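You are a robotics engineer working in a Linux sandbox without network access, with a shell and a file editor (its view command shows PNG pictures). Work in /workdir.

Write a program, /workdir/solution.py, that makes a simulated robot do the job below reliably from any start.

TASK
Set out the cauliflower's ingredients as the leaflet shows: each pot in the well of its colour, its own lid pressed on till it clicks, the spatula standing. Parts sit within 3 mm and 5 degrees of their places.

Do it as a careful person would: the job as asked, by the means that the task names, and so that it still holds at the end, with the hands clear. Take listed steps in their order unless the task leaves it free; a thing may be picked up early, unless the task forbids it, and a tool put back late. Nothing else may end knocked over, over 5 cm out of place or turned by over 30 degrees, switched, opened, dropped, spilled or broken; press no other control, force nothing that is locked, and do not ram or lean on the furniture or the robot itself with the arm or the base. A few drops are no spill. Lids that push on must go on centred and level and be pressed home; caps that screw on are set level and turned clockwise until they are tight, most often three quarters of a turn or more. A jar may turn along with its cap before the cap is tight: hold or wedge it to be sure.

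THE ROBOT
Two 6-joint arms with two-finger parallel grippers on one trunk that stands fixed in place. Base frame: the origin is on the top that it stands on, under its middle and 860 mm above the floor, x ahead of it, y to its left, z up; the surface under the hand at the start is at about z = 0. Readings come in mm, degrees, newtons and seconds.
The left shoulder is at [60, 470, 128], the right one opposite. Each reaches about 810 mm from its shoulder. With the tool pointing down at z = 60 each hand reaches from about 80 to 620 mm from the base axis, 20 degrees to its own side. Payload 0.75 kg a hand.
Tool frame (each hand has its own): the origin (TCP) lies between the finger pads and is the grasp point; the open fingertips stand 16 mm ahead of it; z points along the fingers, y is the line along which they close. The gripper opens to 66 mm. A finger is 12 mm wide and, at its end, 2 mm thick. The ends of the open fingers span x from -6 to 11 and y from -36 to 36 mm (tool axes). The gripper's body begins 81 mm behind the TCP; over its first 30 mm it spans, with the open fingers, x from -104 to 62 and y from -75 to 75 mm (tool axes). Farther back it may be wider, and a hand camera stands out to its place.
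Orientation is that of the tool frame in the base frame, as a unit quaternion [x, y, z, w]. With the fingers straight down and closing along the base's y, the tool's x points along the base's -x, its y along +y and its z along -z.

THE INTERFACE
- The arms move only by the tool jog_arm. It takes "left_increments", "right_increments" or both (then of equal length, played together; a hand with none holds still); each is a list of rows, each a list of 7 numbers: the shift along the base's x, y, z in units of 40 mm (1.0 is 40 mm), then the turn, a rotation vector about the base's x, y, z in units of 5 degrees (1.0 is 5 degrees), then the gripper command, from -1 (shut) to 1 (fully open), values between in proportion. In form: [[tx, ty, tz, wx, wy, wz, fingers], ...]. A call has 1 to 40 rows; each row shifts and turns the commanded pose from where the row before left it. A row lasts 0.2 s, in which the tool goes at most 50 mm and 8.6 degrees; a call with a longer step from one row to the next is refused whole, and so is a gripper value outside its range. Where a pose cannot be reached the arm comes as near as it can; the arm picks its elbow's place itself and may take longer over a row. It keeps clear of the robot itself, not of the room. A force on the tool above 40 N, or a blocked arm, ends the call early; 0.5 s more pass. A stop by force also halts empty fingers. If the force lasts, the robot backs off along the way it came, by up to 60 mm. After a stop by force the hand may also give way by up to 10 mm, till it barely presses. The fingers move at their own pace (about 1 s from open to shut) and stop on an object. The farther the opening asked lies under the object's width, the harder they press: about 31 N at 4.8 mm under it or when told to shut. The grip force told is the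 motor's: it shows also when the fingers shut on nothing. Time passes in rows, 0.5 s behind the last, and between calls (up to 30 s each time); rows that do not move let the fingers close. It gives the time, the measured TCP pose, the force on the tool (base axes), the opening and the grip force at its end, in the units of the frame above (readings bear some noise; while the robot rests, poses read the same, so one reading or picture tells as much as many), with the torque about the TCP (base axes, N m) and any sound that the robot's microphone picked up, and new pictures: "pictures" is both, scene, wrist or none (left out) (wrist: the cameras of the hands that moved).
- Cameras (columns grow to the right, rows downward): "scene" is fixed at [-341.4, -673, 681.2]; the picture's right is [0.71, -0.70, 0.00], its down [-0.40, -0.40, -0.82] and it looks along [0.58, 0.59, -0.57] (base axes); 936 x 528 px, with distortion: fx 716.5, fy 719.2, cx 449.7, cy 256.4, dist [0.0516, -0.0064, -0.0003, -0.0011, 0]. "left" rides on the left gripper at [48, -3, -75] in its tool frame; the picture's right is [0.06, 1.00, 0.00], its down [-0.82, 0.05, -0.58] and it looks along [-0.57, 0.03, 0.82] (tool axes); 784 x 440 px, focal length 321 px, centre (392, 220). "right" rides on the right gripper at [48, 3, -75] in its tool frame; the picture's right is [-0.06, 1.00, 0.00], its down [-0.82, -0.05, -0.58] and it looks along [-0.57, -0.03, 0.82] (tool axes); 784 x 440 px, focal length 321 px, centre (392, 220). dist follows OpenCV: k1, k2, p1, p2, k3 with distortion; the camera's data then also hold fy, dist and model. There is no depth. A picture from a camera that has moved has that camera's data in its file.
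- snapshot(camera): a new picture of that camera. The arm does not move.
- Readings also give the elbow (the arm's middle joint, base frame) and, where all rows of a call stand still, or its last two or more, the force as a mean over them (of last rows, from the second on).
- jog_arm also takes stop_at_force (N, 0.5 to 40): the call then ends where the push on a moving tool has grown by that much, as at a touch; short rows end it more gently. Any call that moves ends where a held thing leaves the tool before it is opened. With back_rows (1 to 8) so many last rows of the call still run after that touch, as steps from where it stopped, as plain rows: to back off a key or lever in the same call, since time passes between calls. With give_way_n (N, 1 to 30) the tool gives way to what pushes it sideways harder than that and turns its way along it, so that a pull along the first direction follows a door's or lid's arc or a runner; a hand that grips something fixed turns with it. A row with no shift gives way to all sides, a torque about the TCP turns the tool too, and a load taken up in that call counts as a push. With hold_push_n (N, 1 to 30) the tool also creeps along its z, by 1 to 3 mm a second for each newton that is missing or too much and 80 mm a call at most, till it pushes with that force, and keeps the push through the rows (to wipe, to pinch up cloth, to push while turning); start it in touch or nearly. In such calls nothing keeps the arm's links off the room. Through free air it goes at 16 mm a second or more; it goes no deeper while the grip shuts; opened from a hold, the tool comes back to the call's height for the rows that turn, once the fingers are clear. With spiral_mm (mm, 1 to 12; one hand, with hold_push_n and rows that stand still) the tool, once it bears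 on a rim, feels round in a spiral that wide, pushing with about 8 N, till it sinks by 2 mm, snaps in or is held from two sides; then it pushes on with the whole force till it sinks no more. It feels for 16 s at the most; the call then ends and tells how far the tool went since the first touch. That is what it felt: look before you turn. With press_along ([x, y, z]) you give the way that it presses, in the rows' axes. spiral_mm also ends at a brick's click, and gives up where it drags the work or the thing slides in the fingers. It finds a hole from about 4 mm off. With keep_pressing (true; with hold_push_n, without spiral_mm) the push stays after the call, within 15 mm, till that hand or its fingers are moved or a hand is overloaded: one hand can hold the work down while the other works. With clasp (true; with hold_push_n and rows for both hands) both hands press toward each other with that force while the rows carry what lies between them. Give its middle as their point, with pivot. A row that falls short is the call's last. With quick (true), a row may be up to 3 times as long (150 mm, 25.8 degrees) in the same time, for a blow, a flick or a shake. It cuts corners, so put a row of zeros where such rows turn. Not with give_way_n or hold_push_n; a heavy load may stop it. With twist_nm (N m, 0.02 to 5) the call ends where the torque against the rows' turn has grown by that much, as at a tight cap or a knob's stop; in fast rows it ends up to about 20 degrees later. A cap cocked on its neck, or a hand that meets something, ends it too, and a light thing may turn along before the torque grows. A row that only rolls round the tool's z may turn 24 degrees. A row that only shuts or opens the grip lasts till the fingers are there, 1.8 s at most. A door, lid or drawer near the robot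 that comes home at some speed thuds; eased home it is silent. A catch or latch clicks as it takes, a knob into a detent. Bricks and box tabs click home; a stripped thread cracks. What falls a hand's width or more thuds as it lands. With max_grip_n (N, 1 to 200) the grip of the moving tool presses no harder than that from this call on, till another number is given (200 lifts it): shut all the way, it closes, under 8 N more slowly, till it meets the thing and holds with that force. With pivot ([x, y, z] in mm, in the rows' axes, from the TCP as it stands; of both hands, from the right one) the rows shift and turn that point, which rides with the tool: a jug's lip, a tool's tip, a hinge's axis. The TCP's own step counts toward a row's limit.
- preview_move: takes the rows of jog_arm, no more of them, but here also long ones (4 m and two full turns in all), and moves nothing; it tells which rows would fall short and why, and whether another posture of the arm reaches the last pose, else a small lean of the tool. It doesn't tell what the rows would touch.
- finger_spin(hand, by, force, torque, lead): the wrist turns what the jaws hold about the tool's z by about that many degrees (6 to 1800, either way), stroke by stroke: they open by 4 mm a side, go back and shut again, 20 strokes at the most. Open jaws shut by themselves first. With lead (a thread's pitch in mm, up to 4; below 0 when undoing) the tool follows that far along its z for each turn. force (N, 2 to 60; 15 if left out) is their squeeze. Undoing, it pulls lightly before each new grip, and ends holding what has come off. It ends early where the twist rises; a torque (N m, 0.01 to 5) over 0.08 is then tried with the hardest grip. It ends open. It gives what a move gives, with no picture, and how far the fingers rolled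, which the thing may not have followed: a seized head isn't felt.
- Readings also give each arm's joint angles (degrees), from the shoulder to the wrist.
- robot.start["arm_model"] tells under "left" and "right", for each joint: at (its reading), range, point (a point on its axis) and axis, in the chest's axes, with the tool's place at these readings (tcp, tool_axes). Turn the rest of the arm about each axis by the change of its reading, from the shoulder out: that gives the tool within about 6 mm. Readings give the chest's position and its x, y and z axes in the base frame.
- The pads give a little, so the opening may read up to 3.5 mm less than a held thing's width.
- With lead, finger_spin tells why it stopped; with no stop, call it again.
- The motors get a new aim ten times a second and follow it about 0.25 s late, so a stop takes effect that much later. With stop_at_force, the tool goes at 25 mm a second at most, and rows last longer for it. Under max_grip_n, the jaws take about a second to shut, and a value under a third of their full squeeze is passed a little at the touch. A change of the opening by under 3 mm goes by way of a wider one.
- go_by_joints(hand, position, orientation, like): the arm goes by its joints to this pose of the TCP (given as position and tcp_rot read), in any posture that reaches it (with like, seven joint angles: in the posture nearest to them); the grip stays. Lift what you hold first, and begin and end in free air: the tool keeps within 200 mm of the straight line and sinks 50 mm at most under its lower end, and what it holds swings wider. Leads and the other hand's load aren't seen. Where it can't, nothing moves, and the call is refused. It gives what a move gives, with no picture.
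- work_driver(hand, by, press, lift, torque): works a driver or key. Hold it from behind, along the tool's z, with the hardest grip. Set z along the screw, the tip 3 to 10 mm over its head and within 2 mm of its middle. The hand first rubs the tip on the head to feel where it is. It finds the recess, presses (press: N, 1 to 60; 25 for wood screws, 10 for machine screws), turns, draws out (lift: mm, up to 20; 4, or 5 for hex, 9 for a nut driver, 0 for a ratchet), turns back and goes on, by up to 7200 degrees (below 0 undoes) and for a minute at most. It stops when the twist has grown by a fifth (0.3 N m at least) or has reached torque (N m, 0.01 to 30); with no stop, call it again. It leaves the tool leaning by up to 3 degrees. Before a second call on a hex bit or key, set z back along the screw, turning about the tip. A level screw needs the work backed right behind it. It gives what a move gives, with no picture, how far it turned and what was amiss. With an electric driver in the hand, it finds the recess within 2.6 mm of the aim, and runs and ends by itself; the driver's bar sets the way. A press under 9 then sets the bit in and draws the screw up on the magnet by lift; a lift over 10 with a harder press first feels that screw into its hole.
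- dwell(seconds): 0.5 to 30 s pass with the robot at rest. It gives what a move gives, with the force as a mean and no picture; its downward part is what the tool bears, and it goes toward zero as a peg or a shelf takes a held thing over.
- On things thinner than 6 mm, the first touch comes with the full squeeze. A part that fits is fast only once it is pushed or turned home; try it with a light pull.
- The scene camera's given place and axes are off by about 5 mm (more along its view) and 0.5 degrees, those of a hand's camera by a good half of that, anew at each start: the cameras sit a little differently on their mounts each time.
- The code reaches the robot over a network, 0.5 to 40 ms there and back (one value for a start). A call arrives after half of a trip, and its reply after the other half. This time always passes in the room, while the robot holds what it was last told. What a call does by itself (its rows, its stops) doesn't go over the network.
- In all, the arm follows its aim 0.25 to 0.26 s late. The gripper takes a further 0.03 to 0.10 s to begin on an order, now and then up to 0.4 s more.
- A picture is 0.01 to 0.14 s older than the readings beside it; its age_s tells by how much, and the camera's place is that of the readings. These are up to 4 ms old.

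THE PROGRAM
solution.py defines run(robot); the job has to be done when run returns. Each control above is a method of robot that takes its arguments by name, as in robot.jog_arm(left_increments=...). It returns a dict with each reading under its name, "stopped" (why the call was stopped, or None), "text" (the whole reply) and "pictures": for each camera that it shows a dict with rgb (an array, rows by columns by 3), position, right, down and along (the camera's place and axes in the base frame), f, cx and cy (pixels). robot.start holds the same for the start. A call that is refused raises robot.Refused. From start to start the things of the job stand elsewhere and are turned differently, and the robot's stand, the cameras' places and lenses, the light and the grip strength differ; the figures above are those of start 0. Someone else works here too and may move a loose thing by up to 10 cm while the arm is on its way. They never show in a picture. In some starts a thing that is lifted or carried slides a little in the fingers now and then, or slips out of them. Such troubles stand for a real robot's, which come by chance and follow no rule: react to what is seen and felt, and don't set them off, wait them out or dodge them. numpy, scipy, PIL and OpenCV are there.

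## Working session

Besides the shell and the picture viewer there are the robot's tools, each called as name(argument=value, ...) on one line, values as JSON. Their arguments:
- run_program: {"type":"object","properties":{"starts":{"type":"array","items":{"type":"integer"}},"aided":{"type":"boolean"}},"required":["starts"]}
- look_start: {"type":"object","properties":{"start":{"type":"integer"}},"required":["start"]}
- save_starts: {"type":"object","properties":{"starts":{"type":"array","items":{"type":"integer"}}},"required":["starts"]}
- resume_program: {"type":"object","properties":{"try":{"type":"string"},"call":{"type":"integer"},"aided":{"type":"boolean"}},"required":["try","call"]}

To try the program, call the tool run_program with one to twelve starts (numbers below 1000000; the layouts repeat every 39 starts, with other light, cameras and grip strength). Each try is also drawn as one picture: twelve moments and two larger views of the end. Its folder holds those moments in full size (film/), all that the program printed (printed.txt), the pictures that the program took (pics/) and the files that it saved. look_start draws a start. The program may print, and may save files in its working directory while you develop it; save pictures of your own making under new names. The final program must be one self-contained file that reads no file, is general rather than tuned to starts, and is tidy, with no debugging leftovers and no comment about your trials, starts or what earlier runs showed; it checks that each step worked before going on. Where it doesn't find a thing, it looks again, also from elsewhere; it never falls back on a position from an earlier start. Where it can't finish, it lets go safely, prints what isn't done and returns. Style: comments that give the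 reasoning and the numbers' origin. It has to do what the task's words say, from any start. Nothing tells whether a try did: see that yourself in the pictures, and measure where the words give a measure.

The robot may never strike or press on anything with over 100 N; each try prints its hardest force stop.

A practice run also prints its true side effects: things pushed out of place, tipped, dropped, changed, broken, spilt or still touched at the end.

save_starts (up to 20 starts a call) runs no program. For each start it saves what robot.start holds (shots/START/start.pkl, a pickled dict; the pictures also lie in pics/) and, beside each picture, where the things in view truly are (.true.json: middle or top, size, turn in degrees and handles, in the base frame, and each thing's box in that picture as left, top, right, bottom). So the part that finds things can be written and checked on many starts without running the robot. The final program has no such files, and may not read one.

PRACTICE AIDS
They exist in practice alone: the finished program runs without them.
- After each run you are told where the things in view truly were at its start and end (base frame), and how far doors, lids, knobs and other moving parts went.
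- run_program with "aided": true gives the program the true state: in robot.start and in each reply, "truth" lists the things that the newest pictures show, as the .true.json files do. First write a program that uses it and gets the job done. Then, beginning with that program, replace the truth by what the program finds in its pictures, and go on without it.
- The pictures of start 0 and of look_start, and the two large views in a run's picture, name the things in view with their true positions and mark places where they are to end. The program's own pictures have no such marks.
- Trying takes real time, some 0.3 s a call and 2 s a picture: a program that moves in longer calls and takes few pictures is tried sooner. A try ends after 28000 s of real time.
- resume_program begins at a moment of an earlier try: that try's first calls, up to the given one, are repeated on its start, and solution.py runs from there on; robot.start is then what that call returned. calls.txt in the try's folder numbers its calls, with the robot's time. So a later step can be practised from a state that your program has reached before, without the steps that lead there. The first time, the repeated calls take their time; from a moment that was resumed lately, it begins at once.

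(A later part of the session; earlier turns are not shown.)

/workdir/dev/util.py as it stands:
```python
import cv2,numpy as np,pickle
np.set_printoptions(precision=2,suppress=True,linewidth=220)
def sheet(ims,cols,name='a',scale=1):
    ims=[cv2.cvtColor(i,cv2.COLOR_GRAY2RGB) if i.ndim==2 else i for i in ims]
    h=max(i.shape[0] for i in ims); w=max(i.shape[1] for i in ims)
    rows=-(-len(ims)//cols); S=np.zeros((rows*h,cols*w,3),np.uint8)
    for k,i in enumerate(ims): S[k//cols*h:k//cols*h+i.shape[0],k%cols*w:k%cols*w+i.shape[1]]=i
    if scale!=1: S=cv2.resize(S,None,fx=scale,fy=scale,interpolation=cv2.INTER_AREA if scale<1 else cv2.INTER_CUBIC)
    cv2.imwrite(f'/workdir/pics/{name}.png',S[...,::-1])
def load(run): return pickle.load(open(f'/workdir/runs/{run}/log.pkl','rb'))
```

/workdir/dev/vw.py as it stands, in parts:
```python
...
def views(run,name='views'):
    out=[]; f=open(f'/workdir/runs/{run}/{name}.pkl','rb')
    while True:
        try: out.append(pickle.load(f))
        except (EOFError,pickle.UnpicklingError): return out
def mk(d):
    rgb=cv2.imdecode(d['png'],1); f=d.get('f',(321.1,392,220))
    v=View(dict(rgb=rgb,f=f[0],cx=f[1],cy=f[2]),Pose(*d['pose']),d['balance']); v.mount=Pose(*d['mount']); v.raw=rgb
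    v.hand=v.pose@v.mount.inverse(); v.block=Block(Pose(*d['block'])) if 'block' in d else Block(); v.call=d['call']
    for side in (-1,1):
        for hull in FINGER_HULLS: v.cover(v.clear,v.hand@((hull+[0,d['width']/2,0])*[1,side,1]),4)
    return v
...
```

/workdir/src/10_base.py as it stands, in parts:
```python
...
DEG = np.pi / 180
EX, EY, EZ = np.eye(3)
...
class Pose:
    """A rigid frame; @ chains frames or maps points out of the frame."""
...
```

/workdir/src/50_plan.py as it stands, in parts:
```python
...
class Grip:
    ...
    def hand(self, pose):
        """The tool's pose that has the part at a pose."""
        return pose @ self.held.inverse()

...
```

```bash
cd /workdir && cat src/30_arm.py; cat dev/dbg.py dev/drop.py
```

```text
# -------------------------------------------------------------------------------------- arms

DOWN = np.diag([-1.0, 1.0, -1.0])   # fingers down, camera on the robot's side
FULL_OPENING = 66.0
ROW_UNITS = np.repeat([40, 5 * DEG], 3)
JOINTS = [0, 1, 3, 4, 5, 6]         # of the seven that are read, the third is fixed
# From the readings' lag behind the commands: a joint's sag per unit of its weight's lever, and
# half the dead band that friction gives it, without and per unit of that lever.
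SAG = np.array([0, 1.04, 0.57, 0, 0, 0]) * DEG
FRICTION = np.array([[0.3, 0.1, 0.15, 0.15, 0.15, 0.33], [0, 0.56, 0.2, 0, 0, 0]]) * DEG
# The joints' stiffness (N mm per radian), from the torques read while pressing on the block.
STIFFNESS = np.array([3300, 3300, 3100, 1800, 1800, 1800]) / DEG
# Expected size of each calibration figure: six joint zeros, sag of shoulder and elbow, shift of
# the arm's base, shift and turn of the tool. The task's description gives their order.
CALIBRATION_SPREAD = np.r_[np.array([1, 1, 1, 2.5, 2.5, 2.5, 0.4, 0.4]) * DEG,
                           [1.0] * 3, [0.8] * 3, [0.4 * DEG] * 3]
# What that model leaves unexplained in a camera's pose.
MODEL_SCATTER = np.r_[[0.35] * 3, [0.07 * DEG] * 3]


def about_z(a):
    c, s = np.cos(a), np.sin(a)
    return np.array([[c, -s, 0], [s, c, 0], [0, 0, 1]])


def about_y(a):
    c, s = np.cos(a), np.sin(a)
    return np.array([[c, 0, s], [0, 1, 0], [-s, 0, c]])


class Linkage:
    """An arm's nominal kinematics in the base frame: waist, shoulder, elbow and a ball wrist."""

    def __init__(self, start, side):
        model = start["arm_model"][side]
        at, point, axis = (np.array(model[key], float)[JOINTS] for key in ("at", "point", "axis"))
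        self.limits = np.array(model["range"])[JOINTS] * DEG
        self.shoulder = point[1] + start["chest position"]
        upper, self.fore = point[2] - point[1], length(point[4] - point[2])
        self.upper, self.hand = length(upper), length(model["tcp"] - point[4])
        self.crank = np.arctan2(cross(EZ, upper) @ axis[1], upper[2]) - at[1] * DEG
        self.sense = np.sign([axis[0, 2], 1, 1, axis[3] @ (point[4] - point[2]), 1,
                              axis[5] @ (model["tcp"] - point[4])])

    def forward(self, q):
        """The tool's pose, and a point and the direction of each joint's axis."""
        a = q * self.sense
        waist = about_z(a[0])
        elbow = self.shoulder + waist @ about_y(a[1] + self.crank)[:, 2] * self.upper
        fore = waist @ about_y(a[1] + a[2]) @ about_z(a[3])
        wrist = elbow + fore[:, 2] * self.fore
        R = fore @ about_y(a[4]) @ about_z(a[5])
        axes = np.array([EZ, waist[:, 1], waist[:, 1], fore[:, 2], fore[:, 1], R[:, 2]])
        return (Pose(wrist + R[:, 2] * self.hand, R),
                np.array([self.shoulder, self.shoulder, elbow, wrist, wrist, wrist]),
                axes * self.sense[:, None])

    def inverse(self, pose):
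        """Joint angles with the elbow up, and by how much the wrist stays within reach."""
        w = pose.p - pose.axis * self.hand - self.shoulder
        spare = self.upper + self.fore - length(w)
        d = np.clip(length(w), 50, self.upper + self.fore - 0.01)
        waist, lean = np.arctan2(w[1], w[0]), np.arctan2(np.hypot(w[0], w[1]), w[2])
        gap = self.upper ** 2 - self.fore ** 2
        shoulder = lean - np.arccos((d * d + gap) / (2 * d * self.upper)) - self.crank
        fore = lean + np.arccos((d * d - gap) / (2 * d * self.fore))
        M = (about_z(waist) @ about_y(fore)).T @ pose.R
        return self.sense * [waist, shoulder, fore - shoulder, np.arctan2(M[1, 2], M[0, 2]),
                             np.arccos(np.clip(M[2, 2], -1, 1)), np.arctan2(M[2, 1], -M[2, 0])], spare


class Calibration:
    """Where the robot stands in the station, and how each arm differs from its readings."""

    def __init__(self):
        self.base = Pose()
        self.arms, self.sightings = [], []

    def solve(self, rounds=1):
        """Least squares over all camera poses that the rings have given so far."""
        n = len(CALIBRATION_SPREAD)
        for _ in range(rounds):
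            H = np.diag(np.r_[1e-6, 1e-6, 1e-2, np.tile(CALIBRATION_SPREAD ** -2, len(self.arms))])
            g = -H @ np.concatenate([np.zeros(3)] + [arm.figures for arm in self.arms])
            for arm, q, mount, seen, weight in self.sightings:
                camera, own = arm.camera_jacobian(q, mount)
                J, first = np.zeros((6, len(g))), 3 + n * self.arms.index(arm)
                J[0, 0] = J[1, 1] = 1
                J[:, 2] = np.r_[cross(EZ, camera.p - self.base.p), EZ]
                J[:, first:first + n] = own
                miss = camera.step_to(seen)
                if rounds == 1:     # once roughly solved, a sighting far off is an outlier
                    weight = weight / (1 + miss @ weight @ miss / 30)
                H += J.T @ weight @ J
                g += J.T @ weight @ miss
            step = np.linalg.solve(H, g)
            self.base = self.base.nudged(np.r_[step[:2], 0, 0, 0, step[2]])
            for k, arm in enumerate(self.arms):
                arm.figures = arm.figures + step[3 + n * k:3 + n * (k + 1)]

    def add(self, arm, mount, seen, information, rounds=1):
        # Edge points are not independent of each other, hence the factor on their scatter.
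        scatter = 4 * np.linalg.inv(information + 1e-6 * np.eye(6)) + np.diag(MODEL_SCATTER ** 2)
        self.sightings.append((arm, arm.q, mount, seen, np.linalg.inv(scatter)))
        self.solve(rounds)


class Arm:
    """One arm with its camera. It takes and gives true tool poses in the station frame."""

    def __init__(self, robot, side, calibration, sounds):
        self.robot, self.side, self.calibration, self.sounds = robot, side, calibration, sounds
        calibration.arms.append(self)
        self.linkage = Linkage(robot.start, side)
        self.figures = np.zeros(len(CALIBRATION_SPREAD))
        self.camera_shift, self.balance = np.zeros(3), np.ones(3)
        self.mounts = []
        self.trim = np.zeros((2, 6))        # learnt lag of each joint, going backward and forward
        self.local = np.zeros(6)            # what the last picture added to the calibrated pose
        self.opening = FULL_OPENING         # as commanded
        self.read(robot.start)
        self.reset_aim()

    def call(self, control, **arguments):
        """Uses one of the robot's controls, and notes the sounds that lids make meanwhile."""
        try:
            reply = getattr(self.robot, control)(**arguments)
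        except self.robot.Refused as refusal:
            raise Trouble(f"{control} was refused: {refusal}") from refusal
        for line in re.findall(r"^heard.*", reply["text"], re.MULTILINE):
            self.sounds += re.findall("snap|click|pop", line)
        return reply

    def read(self, reply):
        self.reply, self.picture = reply, reply["pictures"].get(self.side)
        # The joints are read to a tenth of a degree and the position to 0.2 mm; together they
        # give the joints best. The orientation's reading sticks in small moves and is left out.
        q = np.array(reply[self.side + "_joint angles"])[JOINTS] * DEG
        tool, points, axes = self.linkage.forward(q)
        J = cross(axes, tool.p - points)
        self.q = q + J @ np.linalg.solve(J.T @ J + (0.2 / (0.04 * DEG)) ** 2 * np.eye(3),
                                         reply[self.side + "_position"] - tool.p)
        self.reading = self.linkage.forward(self.q)[0]
        self.width = reply[self.side + "_width"]

    def reset_aim(self):
        """Takes the command to lie on the reading, as it roughly does at first and after a stop."""
        self.aim, self.driven, self.drag = self.reading, self.q, np.zeros(6)

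    def anchor(self):
        """Makes the command exactly known by giving it outright; for free air only."""
        self.reset_aim()
        aim = self.aim_for(self.q)
        self.read(self.call("go_by_joints", hand=self.side, position=aim.p.tolist(),
                            orientation=Rotation.from_matrix(aim.R).as_quat().tolist(),
                            like=list(self.reply[self.side + "_joint angles"])))
        self.aim = aim

    # ---- kinematics

    def levers(self, q):
        """The weight's levers on shoulder and elbow, each as a share of the link's length."""
        fore = np.sin(q[1] + q[2])
        return np.array([0, np.sin(q[1] + self.linkage.crank) + 0.6 * fore, fore, 0, 0, 0])

    def joint_errors(self, q):
        return self.figures[:6] + self.levers(q) * np.r_[0, self.figures[6:8], 0, 0, 0]

    def ends(self):
        """The calibrated frames before the first joint and behind the last."""
        return (self.calibration.base @ Pose(self.figures[8:11]),
                Pose(self.figures[11:14], rotation(self.figures[14:17])))

    def pose_at(self, q):
        root, tool = self.ends()
        return root @ self.linkage.forward(q + self.joint_errors(q))[0] @ tool

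    def joints_for(self, pose):
        root, tool = self.ends()
        q, spare = self.linkage.inverse(root.inverse() @ pose @ tool.inverse())
        return q - self.joint_errors(q), spare

    def camera_jacobian(self, q, mount):
        """The camera's pose, and its derivative by the calibration figures."""
        root, tool = self.ends()
        flange, points, axes = self.linkage.forward(q + self.joint_errors(q))
        flange, points, axes = root @ flange, root @ points, axes @ root.R.T
        camera = flange @ tool @ mount
        joints = np.hstack([cross(axes, camera.p - points), axes])
        zero = np.zeros((3, 3))
        return camera, np.vstack([
            joints, (joints * self.levers(q)[:, None])[1:3], np.hstack([root.R.T, zero]),
            np.hstack([flange.R.T, zero]),
            np.hstack([cross(flange.R.T, camera.p - flange.p), flange.R.T])]).T

    @property
    def pose(self):
        return self.pose_at(self.q).nudged(self.local)

    @property
    def shoulder(self):
        return self.calibration.base @ self.linkage.shoulder

    @property
    def parking(self):
        """High up and straight ahead of the arm's own shoulder, out of the other's way."""
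        x, y, _ = self.linkage.shoulder
        return self.calibration.base @ Pose([x + 220, 0.9 * y, 330], DOWN)

    def bearing(self, point):
        """Direction in which the arm stretches towards a point."""
        return np.arctan2(*(point - self.shoulder)[1::-1])

    def forearm(self, pose):
        """Points along the forearm when the tool is at a pose."""
        _, points, _ = self.linkage.forward(self.joints_for(pose)[0])
        return self.calibration.base @ np.linspace(points[2], points[3], 7)

    def ease(self, pose):
        """How far (radians) the pose stays from joint limits and singularities; below 0: out."""
        q, spare = self.joints_for(pose)
        limits = self.linkage.limits
        return min(np.min(q - limits[:, 0]) - 4 * DEG, np.min(limits[:, 1] - q) - 4 * DEG,
                   q[4] - 18 * DEG, 125 * DEG - abs(q[3]), 110 * DEG - abs(q[0]),
                   (spare - 8) * DEG)

    def allows(self, pose):
        """Whether the robot lets the tool go to a pose and a little beyond, towards the arm's foot."""
        inward = (self.shoulder - pose.p) * [1, 1, 0]
        if length(inward) > 230:    # farther out, no part of the hand comes near the foot
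            return True
        before, at = (self.aim_for(self.joints_for(pose + shift * unit(inward))[0]) for shift in (-90, 4))
        rows = [(step / ROW_UNITS).tolist() + [1] for step in (self.aim.step_to(before), before.step_to(at))]
        return "every row is in reach" in self.call("preview_move", **{self.side + "_increments": rows})["text"]

    # ---- moving

    def send(self, aims, picture=False):
        """Plays commanded base-frame poses, one a row. A stop on the way is a Trouble."""
        rows, last = [], self.aim
        fingers = 2 * min(self.opening, FULL_OPENING) / FULL_OPENING - 1
        for aim in aims:
            step = last.step_to(aim)
            # A row takes 50 mm and 8.6 degrees at most.
            count = int(max(length(step[:3]) / 48, length(step[3:]) / (8.3 * DEG))) + 1
            rows += [(step / ROW_UNITS / count).tolist() + [fingers]] * count
            last = aim
        for first in range(0, len(rows), 40):
            options = {"pictures": "wrist"} if picture and first + 40 >= len(rows) else {}
            options[self.side + "_increments"] = rows[first:first + 40]
            self.read(self.call("jog_arm", **options))
            if self.reply["stopped"] or "out of reach" in self.reply["text"]:
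                self.reset_aim()
                raise Trouble(f"the {self.side} arm fell short: {self.reply['stopped'] or 'out of reach'}")
        self.aim = last

    def aim_for(self, q):
        """The command that holds the joints at q, each leading by its friction where it drags."""
        levers = self.levers(q)
        lead = self.drag * (FRICTION[0] + FRICTION[1] * abs(levers)) - SAG * levers
        trim = (self.trim[0] * (1 - self.drag) + self.trim[1] * (1 + self.drag)) / 2
        return self.linkage.forward(q + lead + trim)[0]

    def follow(self, path, rest=1, free=True, picture=False, push=0.0):
        """Takes the tool through true poses, one a row, and lets it rest for some rows.

        After a move through free air, a share of what still misses is learnt for the next one;
        not all of it, since each joint comes to rest at random by some 0.12 degrees. A downward
        push (N, one for all rows or one each) is the joints' give under that force, commanded
        ahead: just aiming deeper would also shove sideways and tilt the hand.
        """
        aims, run = [], np.zeros(6)     # how far each joint has gone since it last turned back
        before = self.q  #dbg
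        for pose, force in zip(path, push + np.zeros(len(path))):
            q = self.joints_for(pose.nudged(-self.local))[0]
            tool, points, axes = self.linkage.forward(q)
            q = q - force * cross(axes, tool.p - points)[:, 2] / STIFFNESS
            step = q - self.driven
            onward = step * self.drag > 0
            moves = onward | (abs(step) > 0.12 * DEG)
            run = np.where(moves, run * onward + abs(step), run)
            self.drag = np.where(moves, np.sign(step), self.drag)
            self.driven = np.where(moves, q, self.driven)
            aims.append(self.aim_for(q))
        self.send(aims + aims[-1:] * rest, picture)
        keep_move(self, q, before, free, rest, len(path), run)  #dbg
        if free and rest:
            learnt = np.clip(q - self.q, -DEG, DEG) * [0.5, 0.5, 0.5, 0.2, 0.2, 0.2] * (run > 0.3 * DEG)
            self.trim += learnt * (0.7 + 0.3 * np.outer([-1, 1], self.drag))
            self.driven = self.q

    def slant(self, pose, way):
        """An offset, roughly along a way, from which to come in to a pose.

        Friction makes a joint stick where it hardly moves or turns back. From this offset waist,
        shoulder and elbow all arrive sliding, in the sense in which they will go on.
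        """
        q = self.joints_for(pose)[0]
        turns = (self.joints_for(pose + 8 * way)[0] - q)[:3]
        turns = np.where(turns < -0.05 * DEG, -1, 1) * np.maximum(abs(turns), 0.45 * DEG)
        _, points, axes = self.linkage.forward(q)
        return self.calibration.base.R @ (turns @ cross(axes, points[3] - points)[:3])

    def relax(self):
        """Takes the command back to where the tool is, so that it pushes on nothing."""
        self.drag, self.driven = np.zeros(6), self.q
        self.send([self.aim_for(self.q)] * 2)

    def set_fingers(self, opening):
        self.opening = opening
        self.send([self.aim] * 3)

    def line(self, start, end, stride):
        step = start.step_to(end)
        count = int(max(length(step[:3]) / stride, length(step[3:]) / (stride * 0.25 * DEG))) + 1
        return [start.nudged(step * k / count) for k in range(1, count + 1)]

    def arc(self, start, end, stride):
        """A path that swings about the shoulder and turns the hand the way its wrist allows."""
        def polar(pose):
            bearing = self.bearing(pose.p - pose.axis * self.linkage.hand)
            heading = np.arctan2(-pose.R[0, 1], pose.R[1, 1])
            heading = bearing + wrap(heading - bearing)
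            return (np.array([self.bearing(pose.p), length((pose.p - self.shoulder)[:2]),
                              pose.p[2], heading]), about_z(-heading) @ pose.R)

        (a, lean), (b, last_lean) = polar(start), polar(end)
        turn = rotvec(last_lean @ lean.T)
        span = max(length([(b[0] - a[0]) * max(a[1], b[1]), b[1] - a[1], b[2] - a[2]]),
                   np.hypot(b[3] - a[3], length(turn)) / (0.17 * DEG))
        count = int(span / stride) + 1
        path = []
        for share in np.arange(1, count + 1) / count:
            bearing, radius, z, heading = a + share * (b - a)
            p = self.shoulder + radius * np.array([np.cos(bearing), np.sin(bearing), 0])
            path.append(Pose([p[0], p[1], z], about_z(heading) @ rotation(share * turn) @ lean))
        return path

    # ---- looking

    def mount(self, picture):
        """The camera's pose in the tool frame, as the mean over all pictures so far."""
        axes = np.column_stack([picture[key] for key in ("right", "down", "along")])
        self.mounts.append(self.reading.inverse() @ Pose(picture["position"], axes))
        u, _, v = np.linalg.svd(np.mean([m.R for m in self.mounts], 0))
        return Pose(np.mean([m.p for m in self.mounts], 0) + self.camera_shift, u @ v)

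    def view(self):
        """The picture of the last call, or a new one, placed by the calibration alone."""
        if self.picture is None:
            self.picture = self.call("snapshot", camera=self.side)["pictures"][self.side]
        picture = self.picture
        mount, hand = self.mount(picture), self.pose_at(self.q)
        view = View(picture, hand @ mount, self.balance)
        view.mount = mount
        for side in (-1, 1):
            for hull in FINGER_HULLS:
                view.cover(view.clear, hand @ ((hull + [0, self.width / 2, 0]) * [1, side, 1]), 4)
        return view




import pickle, time, traceback
np.set_printoptions(precision=2, suppress=True, linewidth=400)
_LOG = open("notes.txt", "w"); _VIEWS = open("views.pkl", "wb"); _MOVES = open("moves.pkl", "wb"); _STATE = dict(calls=0, t=0, truth={})
def _fmt(a):
    if isinstance(a, (float, np.floating)): return "%.2f" % a
    if isinstance(a, tuple): return " ".join(map(_fmt, a))
    return " ".join(str(a).split())
def note(*a):
    print("[%d %.0fs]" % (_STATE["calls"], _STATE["t"]), *map(_fmt, a), file=_LOG, flush=True)
def keep_move(arm, q, before, free, rest, rows, run):
    pickle.dump(dict(call=_STATE["calls"], t=_STATE["t"], side=arm.side, goal=q, before=before, q=arm.q, free=free, rest=rest, rows=rows, run=run, drag=arm.drag, trim=arm.trim.copy(), cmd=arm.linkage.inverse(arm.aim)[0], levers=arm.levers(q), held=arm.opening == 0), _MOVES); _MOVES.flush()
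def keep_view(job, arm, view, count):
    _STATE["job"] = job
    pickle.dump(dict(call=_STATE["calls"], side=arm.side, pose=(view.pose.p, view.pose.R), mount=(view.mount.p, view.mount.R), width=arm.width, balance=arm.balance.copy(), count=count,
        png=cv2.imencode(".png", arm.picture["rgb"])[1], f=(arm.picture["f"], arm.picture["cx"], arm.picture["cy"]), truth=arm.reply.get("truth"), base=(job.calibration.base.p, job.calibration.base.R),
        held=job.grip and (job.grip.part.name, job.grip.held.p, job.grip.held.R), block=(job.block.pose.p, job.block.pose.R), local=arm.local, handled=[p.name for p in job.parts if p.handled],
        parts={p.name: (p.pose.p, p.pose.R, p.placed) for p in job.parts if p.pose is not None}), _VIEWS); _VIEWS.flush()
class _Spy:
    def __init__(s, robot): s._r = robot; s.start = robot.start; s.Refused = robot.Refused
    def __getattr__(s, n):
        def f(*a, **k):
            r = getattr(s._r, n)(*a, **k); _STATE["calls"] += 1; _STATE["t"] = r.get("time", _STATE["t"])
            if _STATE["t"] > 1900: raise RuntimeError("dev time cap")
            odd = [l for l in r["text"].split("\n") if not l.startswith(("time", "left_", "right_", "chest", "left joints", "right joints", "pictures", "truth", "stops so far", "taken"))]
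            if odd: note("  >>", [l[:130] for l in odd])
            return r
        return f
_run = run
def run(robot):
    t = time.time(); c = time.process_time()
    try: _run(_Spy(robot))
    except Exception: note(traceback.format_exc()[-900:]); print(traceback.format_exc()[-400:])
    note("end", "real %.0f cpu %.0f" % (time.time() - t, time.process_time() - c))

# development only: lets some parts fall in mid-carry, to exercise the recovery
_travel = Station.travel
def _dropping(self, arm, end, picture=True):
    if "drops" not in _STATE:
        rng = np.random.default_rng(int(abs(sum(arm.robot.start["left_position"]) * 1000 + arm.robot.start["right_force"][0] * 77777)))
        _STATE["rng"] = rng
        _STATE["drops"] = {"pink spatula"} | {c + " lid" for c in rng.choice(COLOURS, 3, replace=False)} | {rng.choice(COLOURS) + " pot"}
    if self.grip and self.grip.part.name in _STATE["drops"]:
        _STATE["drops"].discard(self.grip.part.name)
        arm.local = np.zeros(6)
        cost, path = self.room().route(arm, arm.pose, end, self.grip.loaded(), 22)
        if path:
            k = min(int(_STATE["rng"].integers(7, 14)), len(path) - 5)
            arm.follow(path[:k], rest=0)
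            tilt = (15 if self.grip.part.kind == "spatula" else 55) * DEG
            for w in spokes(EZ, 8)[_STATE["rng"].permutation(8)]:
                to = path[k].nudged(np.r_[0, 0, 25, w * tilt])
                if all(arm.ease(p) > 0 and self.room().clearance(arm, p, self.grip.loaded()) > 14 for p in arm.line(path[k], to, 22)):
                    arm.follow(arm.line(path[k], to, 22), rest=0); path = [to] * 30
                    break
            arm.opening = self.grip.opening
            try: arm.follow(path[k:k + 3], rest=0)
            finally: arm.set_fingers(0.0); arm.set_fingers(0.0)
            note("DROPPED", self.grip.part.name, k, (arm.pose @ self.grip.held).p)
            raise Trouble("test drop of " + self.grip.part.name)
    return _travel(self, arm, end, picture)
Station.travel = _dropping
```

```bash
cd /workdir && ls runs | tail -14; for d in runs/023_*; do echo "== $d"; grep -n "spatula" $d/notes.txt | grep -v "found\|search" | cut -c1-190 | head -14; done
```

```text
021_start51
021_start58
022_start0
022_start12
022_start14
022_start3
022_start5
022_start9
023_start0
023_start12
023_start14
023_start21
023_start3
023_start5
== runs/023_start0
506:[457 993s] locate pink spatula 0.77 4 [ 85.06 -369.88 73.58] [ 0. -0. 1.] 0.57
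507:[457 993s] plan pink spatula right 0.00 [ 85.11 -367.01 130.09] [-0. 0. -1.] [ -45. -129. 151.] [-0. -0. -1.] True
509:[458 998s] hover pink spatula 0.67 [-0.15 0.06 0.26] [0. 0. 1.]
514:[466 1009s] DROPPED pink spatula 7 [ 82.21 -352.66 247.95]
515:[466 1009s] TROUBLE test drop of pink spatula
521:[472 1025s] locate pink spatula 0.71 3 [ 55.64 -382.91 18.62] [-0.12 -0.99 -0.03] 0.58
523:[473 1030s] locate pink spatula 0.68 4 [ 56.43 -382.78 16.79] [-0.13 -0.99 0.02] 0.47
524:[473 1030s] TROUBLE no way to take the pink spatula from where it is
526:[478 1039s] locate pink spatula 0.71 4 [ 56.45 -382.8 17.33] [-0.13 -0.99 0. ] 0.57
528:[479 1043s] locate pink spatula 0.75 4 [ 57.18 -380.73 14.38] [-0.13 -0.99 -0.02] 0.47
529:[479 1043s] TROUBLE no way to take the pink spatula from where it is
549:[495 1089s] locate pink spatula 0.72 4 [ 56.85 -382.04 15.82] [-0.14 -0.99 0.01] 0.54
551:[496 1093s] locate pink spatula 0.75 4 [ 57. -380.8 14.22] [-0.14 -0.99 -0.02] 0.48
552:[496 1093s] TROUBLE no way to take the pink spatula from where it is
== runs/023_start12
417:[373 846s] locate pink spatula 0.78 4 [ 84.93 -370.8 74.32] [-0.01 0. 1. ] 0.59
418:[373 846s] plan pink spatula right 0.00 [ 84.56 -367.66 130.81] [ 0.01 -0. -1. ] [ -45. -129. 151.] [-0. -0. -1.] True
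420:[374 852s] hover pink spatula 0.70 [ 0.1 0.11 -0. ] [-0.01 0. 1. ]
425:[382 864s] DROPPED pink spatula 7 [ 79.65 -348.57 248.53]
426:[382 864s] TROUBLE test drop of pink spatula
432:[388 882s] locate pink spatula 0.82 3 [ 116.59 -267.75 24.12] [-0.82 0.54 0.17] 0.44
434:[389 887s] locate pink spatula 0.82 4 [ 116.77 -267.75 23.62] [-0.82 0.54 0.16] 0.28
435:[389 887s] plan pink spatula right -44.00 [ 118.56 -268.94 35.33] [ 0.5 -0.33 -0.8 ] [ -45.62 -120.12 94.28] [ 0.04 -0.69 -0.72] True
437:[390 896s] hover pink spatula 0.72 [ 0.27 0.47 -1.19] [-0.82 0.55 0.15]
453:[409 934s] check pink spatula 2 0.81 1.19 4.04 [-0.89 0.31 0.32] [-0.14 -0.51]
455:[410 938s] check pink spatula 2 0.88 0.95 5.61 [-0.94 0.05 -0.86] [-0.53 0.25]
457:[411 942s] check pink spatula 2 0.86 1.14 4.66 [-0.91 -0.12 -1. ] [-0.46 0.22]
459:[412 945s] locate pink spatula 0.91 1 [ -44.77 -131.11 91.04] [-0.01 0. 1. ] 0.61
462:[414 954s] check pink spatula 2 0.89 1.27 5.18 [-0.95 0.23 -1.23] [-0.6 0.37]
== runs/023_start14
== runs/023_start21
480:[419 1010s] locate pink spatula 0.77 4 [ 84.77 -370.15 74.34] [-0. -0. 1.] 0.56
481:[419 1010s] plan pink spatula right 0.00 [ 84.68 -367.3 130.85] [ 0. 0. -1.] [ -45. -129. 151.] [-0. -0. -1.] True
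483:[420 1015s] hover pink spatula 0.69 [ 0.02 0.25 -0.03] [-0. 0. 1.]
488:[428 1028s] DROPPED pink spatula 13 [ 42.32 -247.08 250.25]
489:[428 1028s] TROUBLE test drop of pink spatula
493:[433 1037s] locate pink spatula 0.75 2 [ 41.78 -295.19 24.08] [-0.01 -1. 0.06] 0.46
495:[434 1042s] locate pink spatula 0.66 3 [ 42.15 -295.16 22.15] [-0.01 -1. 0.07] 0.35
496:[434 1042s] plan pink spatula right -34.00 [ 42.13 -296.21 32.7 ] [ 0.01 0.79 -0.61] [ -44.94 -121.55 96.23] [-0. -0.56 -0.83] True
498:[435 1048s] hover pink spatula 0.67 [0.02 0.08 2.31] [-0.01 -1. 0.08]
527:[469 1104s] TROUBLE the pink spatula does not go in
541:[488 1130s] locate pink spatula 0.74 1 [ 5.22 -109.25 52.18] [0.09 1. 0.02] 0.07
543:[489 1135s] locate pink spatula 0.76 2 [ 4.66 -109.42 54.02] [ 0.1 1. -0. ] 0.30
544:[489 1135s] TROUBLE no way to take the pink spatula from where it is
546:[494 1145s] locate pink spatula 0.80 3 [ 4.67 -109.41 54.04] [ 0.1 1. -0. ] 0.31
== runs/023_start3
501:[442 987s] locate pink spatula 0.71 4 [ 85.06 -369.48 73.36] [ 0.01 -0. 1. ] 0.55
502:[442 987s] plan pink spatula right 0.00 [ 85.55 -366.7 129.87] [-0.01 0. -1. ] [ -45. -129. 151.] [-0. -0. -1.] True
504:[443 992s] hover pink spatula 0.62 [-0.15 0.07 0.37] [0. 0. 1.]
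510:[452 1006s] DROPPED pink spatula 9 [ 73.36 -316.87 247.96]
511:[452 1006s] TROUBLE test drop of pink spatula
517:[458 1022s] locate pink spatula 0.62 3 [ 51.46 -367.3 19.97] [ 0.22 -0.98 -0.02] 0.56
519:[459 1027s] locate pink spatula 0.48 4 [ 53.2 -366.9 13.32] [ 0.19 -0.98 0.08] 0.44
521:[460 1034s] locate pink spatula 0.61 4 [ 52.92 -366.66 18.06] [ 0.19 -0.98 0. ] 0.32
522:[460 1034s] TROUBLE no way to take the pink spatula from where it is
524:[465 1044s] locate pink spatula 0.67 4 [ 53.05 -366.79 17.81] [ 0.19 -0.98 0. ] 0.55
526:[466 1049s] locate pink spatula 0.65 4 [ 52.95 -366.36 17.9 ] [ 0.2 -0.98 -0. ] 0.46
527:[466 1049s] TROUBLE no way to take the pink spatula from where it is
547:[482 1094s] locate pink spatula 0.65 4 [ 53.11 -366.81 17.54] [ 0.19 -0.98 0. ] 0.55
549:[483 1100s] locate pink spatula 0.70 4 [ 52.7 -365.65 13.05] [ 0.2 -0.98 0. ] 0.45
== runs/023_start5
459:[401 972s] locate pink spatula 0.78 4 [ 84.86 -369.69 73.89] [ 0. -0. 1.] 0.57
460:[401 972s] plan pink spatula right 0.00 [ 85.03 -366.97 130.4 ] [-0. 0. -1.] [ -45. -129. 151.] [-0. -0. -1.] True
462:[402 978s] hover pink spatula 0.57 [-0.13 0.23 0.35] [-0. 0. 1.]
468:[411 992s] DROPPED pink spatula 10 [ 68.21 -289.68 249.38]
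469:[411 992s] TROUBLE test drop of pink spatula
479:[419 1021s] locate pink spatula 0.69 3 [ 63.69 -318.3 33.8 ] [ 0.35 -0.89 0.3 ] 0.36
481:[420 1025s] locate pink spatula 0.69 4 [ 63.79 -318.2 33.76] [ 0.35 -0.89 0.3 ] 0.49
482:[420 1025s] plan pink spatula right 52.00 [ 64.12 -319.03 42.92] [-0.13 0.33 -0.94] [ -45.17 -140.48 98.07] [ 0.02 0.79 -0.62] True
484:[421 1033s] hover pink spatula 0.60 [ 1.13 0.24 -2.29] [ 0.36 -0.89 0.27]
513:[456 1095s] TROUBLE the pink spatula does not go in
521:[469 1117s] locate pink spatula 0.73 1 [-18.58 -91.64 54.52] [ 0.5 0.86 -0.02] 0.04
523:[470 1121s] locate pink spatula 0.77 2 [-18.7 -91.83 54.35] [ 0.5 0.87 -0.01] 0.29
524:[470 1121s] TROUBLE no way to take the pink spatula from where it is
526:[475 1130s] locate pink spatula 0.79 3 [-18.66 -91.71 54.15] [ 0.5 0.86 -0.01] 0.32
```

```bash
cd /workdir && cat dev/mc.py dev/vw.py dev/det.py
```

```text
"""planner on random fallen parts: mc.py spatula|flip|edge|pot N"""
import sys; sys.path.insert(0,'/workdir/dev')
from pl import *
import time
def one(a):
    kind,seed=a; rng=np.random.default_rng(seed); job=setup(int(rng.integers(39)))
    for p in job.pots.values(): p.pose=p.home
    lids=list(job.lids.values())
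    if kind=='spatula': k=7; p=job.parts[-1]
    elif kind=='pot': k=0; p=list(job.pots.values())[rng.integers(7)]
    else: k=rng.integers(7); p=lids[k]
    for q in lids[:k]: q.pose=q.home
    src=p.pose.p if p.pose is not None and kind!='pot' else np.array([rng.uniform(-150,150),rng.uniform(150,350)*(1 if kind=='pot' else -1),0])
    p.handled=True; room=job.room(p)
    for _ in range(500):
        mid=src+(p.home.p-src)*rng.uniform(0,.5)+rng.normal(0,30,3); w=about_z(rng.uniform(0,7))@EX
        pose=p.resting(mid,w if kind in('spatula','edge') else -EZ)
        if kind=='spatula' and rng.random()<.25: pose=Pose(pose.p,pose.R@about_z(1.4))
        pts=pose@p.shape
        if np.ptp(job.block.ground(pts))==0 and room.distances(pts+[0,0,1]).min()>0 and room.distances(p.middle(pose)[None]).min()>5: break
    else: return None
    p.pose=pose; t=time.process_time(); ch=chain(job,p,5)
    return seed,p.name,p.middle(pose).round().tolist(),pose.axis.round(1).tolist(),ch and [(g.arm.side[0],round(g.pitch/DEG)) for g,_,_ in ch],round(time.process_time()-t),(-job.calibration.base.p[:2]).round().tolist()
if __name__=='__main__':
    from multiprocessing import Pool
    with Pool(2) as pool: R=[r for r in pool.imap(one,[(sys.argv[1],s) for s in range(int(sys.argv[2]))]) if r]
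    for r in R:
        if not r[4] or '-v' in sys.argv: print(*r)
    print(sys.argv[1],'ok',sum(bool(r[4]) for r in R),'of',len(R),'max cpu',max(r[5] for r in R),'carries',np.bincount([len(r[4] or []) for r in R]))
import sys,pickle,glob,cv2,numpy as np
sys.path.insert(0,'/workdir/dev')
from util import *
exec(''.join(open(f).read() for f in sorted(glob.glob('/workdir/src/*.py'))).replace('#dbg',''))
def note(*a): pass
def keep_view(*a): pass
def keep_move(*a): pass
def views(run,name='views'):
    out=[]; f=open(f'/workdir/runs/{run}/{name}.pkl','rb')
    while True:
        try: out.append(pickle.load(f))
        except (EOFError,pickle.UnpicklingError): return out
def mk(d):
    rgb=cv2.imdecode(d['png'],1); f=d.get('f',(321.1,392,220))
    v=View(dict(rgb=rgb,f=f[0],cx=f[1],cy=f[2]),Pose(*d['pose']),d['balance']); v.mount=Pose(*d['mount']); v.raw=rgb
    v.hand=v.pose@v.mount.inverse(); v.block=Block(Pose(*d['block'])) if 'block' in d else Block(); v.call=d['call']
    for side in (-1,1):
        for hull in FINGER_HULLS: v.cover(v.clear,v.hand@((hull+[0,d['width']/2,0])*[1,side,1]),4)
    return v
def part(name,block=None):
    c,k=name.split(); block=block or Block(); return Spatula(block) if k=='spatula' else Round(block,k,c)
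def dots(v,pts,im,col,s=1):
    for q in v.project(pts):
        if abs(q).max()<5000: cv2.circle(im,tuple(np.round((q+.5)*s-.5).astype(int).tolist()),1,col,-1)
def draw(v,p,pose,im,col=(255,255,255),s=1):
    if p.kind=='spatula': return dots(v,pose@p.shape,im,col,s)
    for r,z in ((p.radius,0),(p.radius,-p.side)): dots(v,pose@(spokes(EZ,40)*r+z*EZ),im,col,s)
def rings(v,im,s=1):
    for c in WELLS: dots(v,v.block.ring(c,count=32),im,(0,0,0),s)
def show(run,calls,cols=2,scale=1,crop=None,overlay=True):
    ims=[]
    for d in views(run):
        if d['call'] in calls:
            v=mk(d); im=v.raw.copy()
            if overlay:
                rings(v,im)
                for n,(p,R,pl) in d['parts'].items():
                    if not(d['held'] and d['held'][0]==n): draw(v,part(n),Pose(p,R),im,(255,0,255))
                if d['held']: draw(v,part(d['held'][0]),v.hand@Pose(*d['held'][1:]),im)
            if crop: im=im[crop[1]:crop[3],crop[0]:crop[2]].copy()
            cv2.putText(im,str(d['call']),(4,16),0,.55,(255,255,0),2); ims.append(im)
    sheet(ims,cols,'a',scale)
if __name__=='__main__':
    a=sys.argv; show(a[1],[int(x) for x in a[2].split(',')],int(a[3]) if len(a)>3 else 2,float(a[4]) if len(a)>4 else 1,overlay='raw' not in a)
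import sys; sys.path.insert(0,'/workdir/dev')
from vw import *
def parts_of(d,v):
    P=[Round(v.block,k,c) for k in ('pot','lid') for c in COLOURS]+[Spatula(v.block)]
    for p in P:
        p.handled=p.name in d['handled']
        if p.name in d['parts']: a,b,p.placed=d['parts'][p.name]; p.pose=Pose(a,b)
    return P
def test(run,name,lo,hi):
    for d in views(run):
        if lo<=d['call']<=hi:
            v=mk(d); P=parts_of(d,v); p=[q for q in P if q.name==name][0]
            t=[t for t in d['truth'] if t['name'].split()[0]==name.split()[0] and t['name'].split()[-1]==name.split()[-1]]
            mid=t and (Pose(*d['base'])@np.array(t[0]['centre'])).round(0)
            f=detect(P,p.colour,[v]).get(p)
            print(run,d['call'],mid,t and (t[0]['tilt'],t[0]['yaw']),f and (round(f[0],2),p.middle(f[1]).round(0),f[1].axis.round(2),f[1].R[:,0].round(2) if p.kind=='spatula' else ''))
if __name__=='__main__':
    test('022_start12','purple lid',179,190); test('022_start0','purple lid',194,203)
```

```bash
cd /workdir && sed -n 496,540p runs/023_start21/notes.txt | cut -c1-170; echo; sed -n 482,520p runs/023_start5/notes.txt | cut -c1-170; cat dev/pl.py | head -40
```

```text
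[434 1042s] plan pink spatula right -34.00 [ 42.13 -296.21 32.7 ] [ 0.01 0.79 -0.61] [ -44.94 -121.55 96.23] [-0. -0.56 -0.83] True
[434 1042s] route 0.00 16
[435 1048s] hover pink spatula 0.67 [0.02 0.08 2.31] [-0.01 -1. 0.08]
[436 1050s] settle [-0.73 -0.32 -0.86]
[437 1051s] at grasp [-0.74 -0.92 -0.1 ] [0.27 0.14 0.09]
[438 1052s] gripped 10.90 33.10 [0.03 0.84 1.14]
[438 1052s] route 0.27 32
[439 1060s] hold 0.71 [ 41.7 0.08 -45.7 ] moved [ 0.24 -0.03 -1.34] 2.22 10.90
[440 1062s] settle [ 0.37 1.46 -0.01]
[441 1064s] settle [ 1.12 0.39 -0.19]
[442 1065s] settle [ 2.18 -1.06 0.01]
[443 1067s] lower 9 2N [ 1.59 0.98 17.28] [-0.69 -0.64] [ 1.7 3.9 17. ]
[445 1069s] hold 0.81 [ 40.85 0.17 -44.36] moved [-0.85 0.08 1.33] 1.14 10.90
[446 1071s] settle [-1.77 0.29 0.48]
[447 1073s] settle [ 0.42 -0.58 0.22]
[448 1074s] lower 9 2N [ 0.76 -1.23 15.12] [-0.31 0.02] [ 0.5 4.3 16.5]
[450 1077s] hold 0.82 [ 41.46 -0.21 -43.96] moved [ 0.61 -0.38 0.4 ] 0.39 10.90
[451 1078s] settle [-0.08 -0.76 -0.01]
[452 1080s] lower 9 2N [ 0.68 -2.46 14.97] [-0.24 0.17] [ 0.8 3.6 13.4]
[454 1082s] hold 0.78 [ 42.15 -0.2 -43.64] moved [0.68 0.01 0.32] 0.99 10.90
[455 1084s] settle [-1.05 0.83 0.65]
[456 1086s] settle [-0.01 0.57 0.66]
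[457 1087s] lower 9 2N [-0.45 -1.3 15.29] [-0.16 0.01] [-0.5 4.1 16.1]
[459 1090s] hold 0.70 [ 42.32 -0.42 -43.55] moved [ 0.17 -0.22 0.09] 0.61 10.90
[460 1092s] settle [-0.43 0.38 0.4 ]
[461 1093s] lower 9 2N [-0.66 -1.33 15.31] [-0.2 -0.31] [ 0.1 3.9 15.8]
[463 1096s] hold 0.69 [ 43.1 -0.42 -43.15] moved [0.78 0. 0.39] 0.94 10.90
[464 1097s] settle [-2.02 -0.31 -0.34]
[465 1099s] settle [ 0.4 -0.49 -2.11]
[466 1101s] settle [ 0.53 -1.04 -0.16]
[467 1102s] lower 9 2N [ 0.38 -0.47 15.39] [-0.45 -0.08] [ 2.5 4.8 15.8]
[469 1104s] TROUBLE the pink spatula does not go in
[473 1109s] route 0.25 5
[474 1111s] hold 0.61 [ 44.29 -0.08 -44.45] moved [ 1.19 0.34 -1.3 ] 1.58 10.90
[475 1113s] settle [ 0.32 1.67 12.01]
[476 1114s] settle [-0.54 1.57 11.99]
[477 1116s] settle [-1.4 0.88 11.76]
[478 1118s] lower 0 2N [-1.18 -2.14 1.58] [0.03 0.84] [-1.8 3.7 22.2]
[481 1121s] >> ['right hand out of reach, approached as far as the arm can: row 4 (row 4: joint 5 at its end (1 is at the shoulder); short by 9.0 m']
[481 1121s] TROUBLE2 the right arm fell short: out of reach
[484 1124s] >> ['right hand out of reach, approached as far as the arm can: row 1 (row 1: joint 5 at its end (1 is at the shoulder); short by 7.0 m']
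[484 1124s] TROUBLE2 the right arm fell short: out of reach
[487 1127s] >> ['right hand out of reach, approached as far as the arm can: row 1 (row 1: joint 5 at its end (1 is at the shoulder); short by 11.0 ']
[487 1127s] TROUBLE2 the right arm fell short: out of reach
[487 1127s] route 0.00 11

[420 1025s] plan pink spatula right 52.00 [ 64.12 -319.03 42.92] [-0.13 0.33 -0.94] [ -45.17 -140.48 98.07] [ 0.02 0.79 -0.62] True
[420 1025s] route 0.00 29
[421 1033s] hover pink spatula 0.60 [ 1.13 0.24 -2.29] [ 0.36 -0.89 0.27]
[422 1035s] settle [-0.51 -0.63 -0.73]
[423 1036s] at grasp [-0.86 0.56 -0.27] [ 0.07 -0.16 -0.02]
[424 1038s] gripped 10.80 33.10 [ 1.57 -0.69 0.93]
[424 1038s] route 0.00 59
[426 1051s] hold 0.80 [-51.38 0.08 -31.89] moved [ 1.01 0.32 -0.87] 2.19 10.80
[427 1053s] settle [-0.81 0.43 -0.49]
[428 1054s] settle [ 0.07 -0.14 0.75]
[429 1056s] lower 9 2N [ 1.62 2.62 14.29] [-0.25 -0.89] [-0.8 -3.1 12.6]
[431 1058s] hold 0.83 [-51.33 -0.02 -32. ] moved [ 0.05 -0.1 -0.11] 0.79 10.80
[432 1060s] settle [-0.63 1.05 -0.38]
[433 1062s] settle [ 0.05 -1.12 -0.56]
[434 1063s] settle [-0.71 -0.21 0.45]
[435 1065s] lower 9 2N [ 1.56 2.99 14.52] [-0.01 -1.17] [-1.1 -1.5 11.6]
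[437 1067s] hold 0.81 [-51.63 0.13 -31.92] moved [-0.3 0.15 0.08] 0.60 10.80
[438 1069s] settle [0.44 1.73 0.58]
[439 1070s] settle [0.5 0.13 0.86]
[440 1072s] lower 9 2N [ 0.81 2.64 14.67] [ 0.06 -1.12] [-1.1 -3.1 11.5]
[442 1074s] hold 0.82 [-51.72 0.31 -31.77] moved [-0.09 0.19 0.16] 0.61 10.80
[443 1076s] settle [-0.48 2.65 -1. ]
[444 1078s] settle [-0.49 0.71 0.32]
[445 1079s] lower 9 2N [ 1.51 3.22 14.4 ] [-0.06 -0.94] [-0.8 -1.5 11.6]
[447 1082s] hold 0.84 [-51.89 0.55 -31.55] moved [-0.16 0.23 0.21] 0.23 10.80
[448 1083s] settle [ 0.48 0.44 -0.38]
[449 1085s] lower 9 2N [ 1.96 3. 14.41] [-0.06 -1.19] [-1.4 0.7 12.7]
[451 1088s] hold 0.81 [-51.68 1.11 -31.56] moved [ 0.21 0.56 -0.01] 0.73 10.80
[452 1089s] settle [-1.23 -0.53 -0.32]
[453 1091s] settle [ 0.52 0.19 -0.88]
[454 1092s] lower 9 2N [ 3.14 3.18 13.98] [-0.17 -1.02] [0.7 1. 9.7]
[456 1095s] TROUBLE the pink spatula does not go in
[460 1099s] route 0.00 8
[461 1102s] hold 0.76 [-51.75 1.55 -31.72] moved [-0.06 0.45 -0.16] 0.50 10.80
[462 1104s] settle [3.13 0.88 8.67]
[463 1105s] settle [2.53 1.97 8.7 ]
[464 1107s] settle [2.99 2.18 8.37]
[465 1108s] lower 0 2N [0.84 7.32 9.81] [-0.07 -2.11] [-3. 0.7 20.6]
[468 1113s] route 0.00 15
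"""offline planning harness"""
import sys; sys.path.insert(0,'/workdir/dev'); sys.path.insert(0,'/workdir')
from vw import *
import json
def things(s):
    T={}
    for c in ('scene','left','right'):
        for t in json.load(open(f'/workdir/shots/{s}/pics/000_{c}.true.json'))['things']: T.setdefault(t['name'],t)
    return T
class Fake:
    class Refused(Exception): pass
    def __init__(s,n): s.start=pickle.load(open(f'/workdir/shots/{n}/start.pkl','rb'))
def _allows(arm,pose):
    pose=pose+4*unit((arm.shoulder-pose.p)*[1,1,0]); P=pose@hand_points(66)[:,:3]; r=np.linalg.norm((P-arm.shoulder)[:,:2],axis=1)
    return min(outside(r-106,P[:,2]-80).min(),outside(r-52,P[:,2]-135).min())>0
Arm.allows=_allows
def setup(s,flip=1):
    T=things(s); job=Job(Fake(s))
    sp=[t for n,t in T.items() if 'spatula' in n][0]; o=np.r_[np.array(sp['centre'][:2])-HOLDER[:2],0]
    job.calibration.base=Pose(-o); job.origin=o
    for arm in job.arms: arm.mount(job.arms[0].robot.start['pictures'][arm.side])
    for n,t in T.items():
        w=n.split()
        for p in job.parts:
            if p.name==w[0]+' '+w[-1]:
                c=np.array(t['centre'])-o; a=t['tilt']*DEG
                ax=np.array([np.sin(a)*np.sign(c[0])*(flip if a>1.3 else 1),0,np.cos(a)])
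                p.pose=upright(c+ax*p.height/2,ax) if p.kind!='spatula' else Pose(c+62.5*EZ,about_z(np.pi/2))
    return job
def chain(job,p,limit=4):
    out=[]; keep=p.pose
    try:
        for _ in range(limit):
            grip,a,b,done=Planner(job.arms,job.room(p),p).plan(); out.append((grip,a,b)); p.pose=b
            if done and length(b.p-p.home.p)<1 and p.miss(b)[1]<.05: return out
    except Trouble: return None
    finally: p.pose=keep
if __name__=='__main__':
    from multiprocessing import Pool
    def one(s):
```

```bash
cd /workdir && cat > /tmp/t.py <<'E'
import sys; sys.path.insert(0,'/workdir/dev')
from vw import *
np.set_printoptions(precision=1,suppress=True)
for run,lo,hi in (('023_start5',421,470),('023_start21',435,480),('023_start12',390,410)):
  for d in views(run):
    if lo<=d['call']<=hi:
        v=mk(d); t=[t for t in d['truth'] if 'spatula' in t['name']]
        B=Pose(*d['base'])
        bl=[t for t in d['truth'] if 'block' in t['name']]
        if d['held']:
            pose=v.hand@Pose(*d['held'][1:])
        else: pose=Pose(*d['parts']['pink spatula'][:2])
        print(run,d['call'],bool(d['held']),pose@(-62.5*EZ),pose.axis/DEG,'|',t and (B@np.array(t[0]['centre']),t[0]['tilt'],t[0]['yaw']), bl and B@np.array(bl[0]['centre']))
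print(t)
E
python3 /tmp/t.py; python3 dev/vw.py 023_start5 426,431,437,442 2 1
```

```text
023_start5 421 False [  63.8 -318.2   33.8] [ 20.  -50.9  17. ] | (array([  65.2, -319. ,   35. ]), 73, -75.0) []
023_start5 426 True [ -46.1 -133.1  124.9] [ 0.   0.3 57.3] | (array([ -44.8, -135. ,  126. ]), 0, 88.0) [ 1.3 -0.  30. ]
023_start5 431 True [ -43.4 -131.2  123. ] [-0.4 -0.7 57.3] | (array([ -41.8, -130. ,  124. ]), 2, 88.0) [ 1.3 -0.  30. ]
023_start5 437 True [ -43.9 -130.7  123. ] [-0.4 -1.1 57.3] | (array([ -42.8, -128. ,  125. ]), 2, 88.0) [ 1.3 -0.  30. ]
023_start5 442 True [ -43.9 -128.6  124.8] [ 0.1 -1.  57.3] | (array([ -42.8, -125. ,  126. ]), 1, 88.0) [ 1.3 -0.  30. ]
023_start5 447 True [ -44.6 -130.   123.2] [-0.5 -0.9 57.3] | (array([ -42.8, -126. ,  125. ]), 1, 87.0) [ 1.3 -0.  30. ]
023_start5 451 True [ -42.9 -131.7  125.3] [-0.3 -1.1 57.3] | (array([ -40.8, -128. ,  127. ]), 1, 87.0) [ 1.3 -0.  30. ]
023_start5 461 True [ -45.7 -131.1  113.2] [-0.1  0.1 57.3] | (array([ -43.8, -126. ,  115. ]), 2, 86.0) [ 1.3 -0.  30. ]
023_start5 469 False [ -45.  -132.    94.5] [ 0.   0.  57.3] | (array([-16.8, -91. ,  54. ]), 90, 150.0) [ 1.3 -0.  30. ]
023_start5 470 False [-18.6 -91.6  54.5] [28.8 49.5 -0.9] | (array([-16.8, -91. ,  54. ]), 90, 150.0) [ 1.3 -0.  30. ]
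023_start21 435 False [  42.1 -295.2   22.2] [ -0.7 -57.2   3.7] | (array([  46. , -296.7,   23. ]), 85, -91.0) []
023_start21 439 True [ -47.6 -131.8  126.9] [-0.  -0.3 57.3] | (array([ -42.7, -133.5,  127. ]), 0, -90.0) [ 4.5 -1.6 30. ]
023_start21 445 True [ -44.6 -130.3  126.3] [-0.8 -1.1 57.3] | (array([ -39.7, -135.5,  125. ]), 2, -91.0) [ 4.5 -1.6 30. ]
023_start21 450 True [ -44.9 -132.8  127.7] [-0.4 -0.4 57.3] | (array([ -40.7, -139.5,  128. ]), 3, -90.0) [ 4.5 -1.6 30. ]
023_start21 454 True [ -45.5 -133.6  127.3] [-0.2 -0.1 57.3] | (array([ -40.7, -139.5,  128. ]), 3, -90.0) [ 4.5 -1.6 30. ]
023_start21 459 True [ -47.3 -132.8  126.6] [-0.2 -0.5 57.3] | (array([ -43.7, -137.5,  127. ]), 1, -90.0) [ 4.5 -1.6 30. ]
023_start21 463 True [ -46.4 -135.2  130. ] [-0.5 -1.1 57.3] | (array([ -42.7, -138.5,  130. ]), 1, -90.0) [ 4.5 -1.6 30. ]
023_start21 474 True [ -45.3 -133.   112.4] [ 0.2  0.  57.3] | (array([ -40.7, -136.5,  113. ]), 0, -90.0) [ 4.5 -1.6 30. ]
023_start12 390 False [ 116.8 -267.8   23.6] [-47.2  31.1   9.3] | (array([ 119.3, -263.3,   21. ]), 80, 147.0) [-1.9  1.8 30. ]
023_start12 395 True [ -44.4 -130.8  126.2] [-0.  -0.4 57.3] | (array([ -43.8, -129.9,  126. ]), 0, -88.0) [-1.9  1.8 30. ]
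023_start12 401 True [ -45.5 -132.8  125.3] [-0.3 -0.  57.3] | (array([ -43.8, -132.9,  124. ]), 1, -84.0) [-1.9  1.8 30. ]
023_start12 408 False [ -45.  -132.    94.5] [ 0.   0.  57.3] | (array([ -44.8, -131.9,   95. ]), 0, -84.0) [-1.9  1.8 30. ]
023_start12 409 False [ -45.  -132.    94.5] [ 0.   0.  57.3] | (array([ -44.8, -131.9,   95. ]), 0, -84.0) [-1.9  1.8 30. ]
023_start12 410 False [ -45.7 -131.1   94.8] [-0.1 -0.5 57.3] | (array([ -44.8, -131.9,   95. ]), 0, -84.0) [-1.9  1.8 30. ]
[{'name': 'pink mini spatula', 'centre': [275.0, -183.0, 95.0], 'size': [26.0, 12.0, 125.0], 'yaw': -84.0, 'tilt': 0, 'foot_top_z': [32.0, 157.0]}]
```

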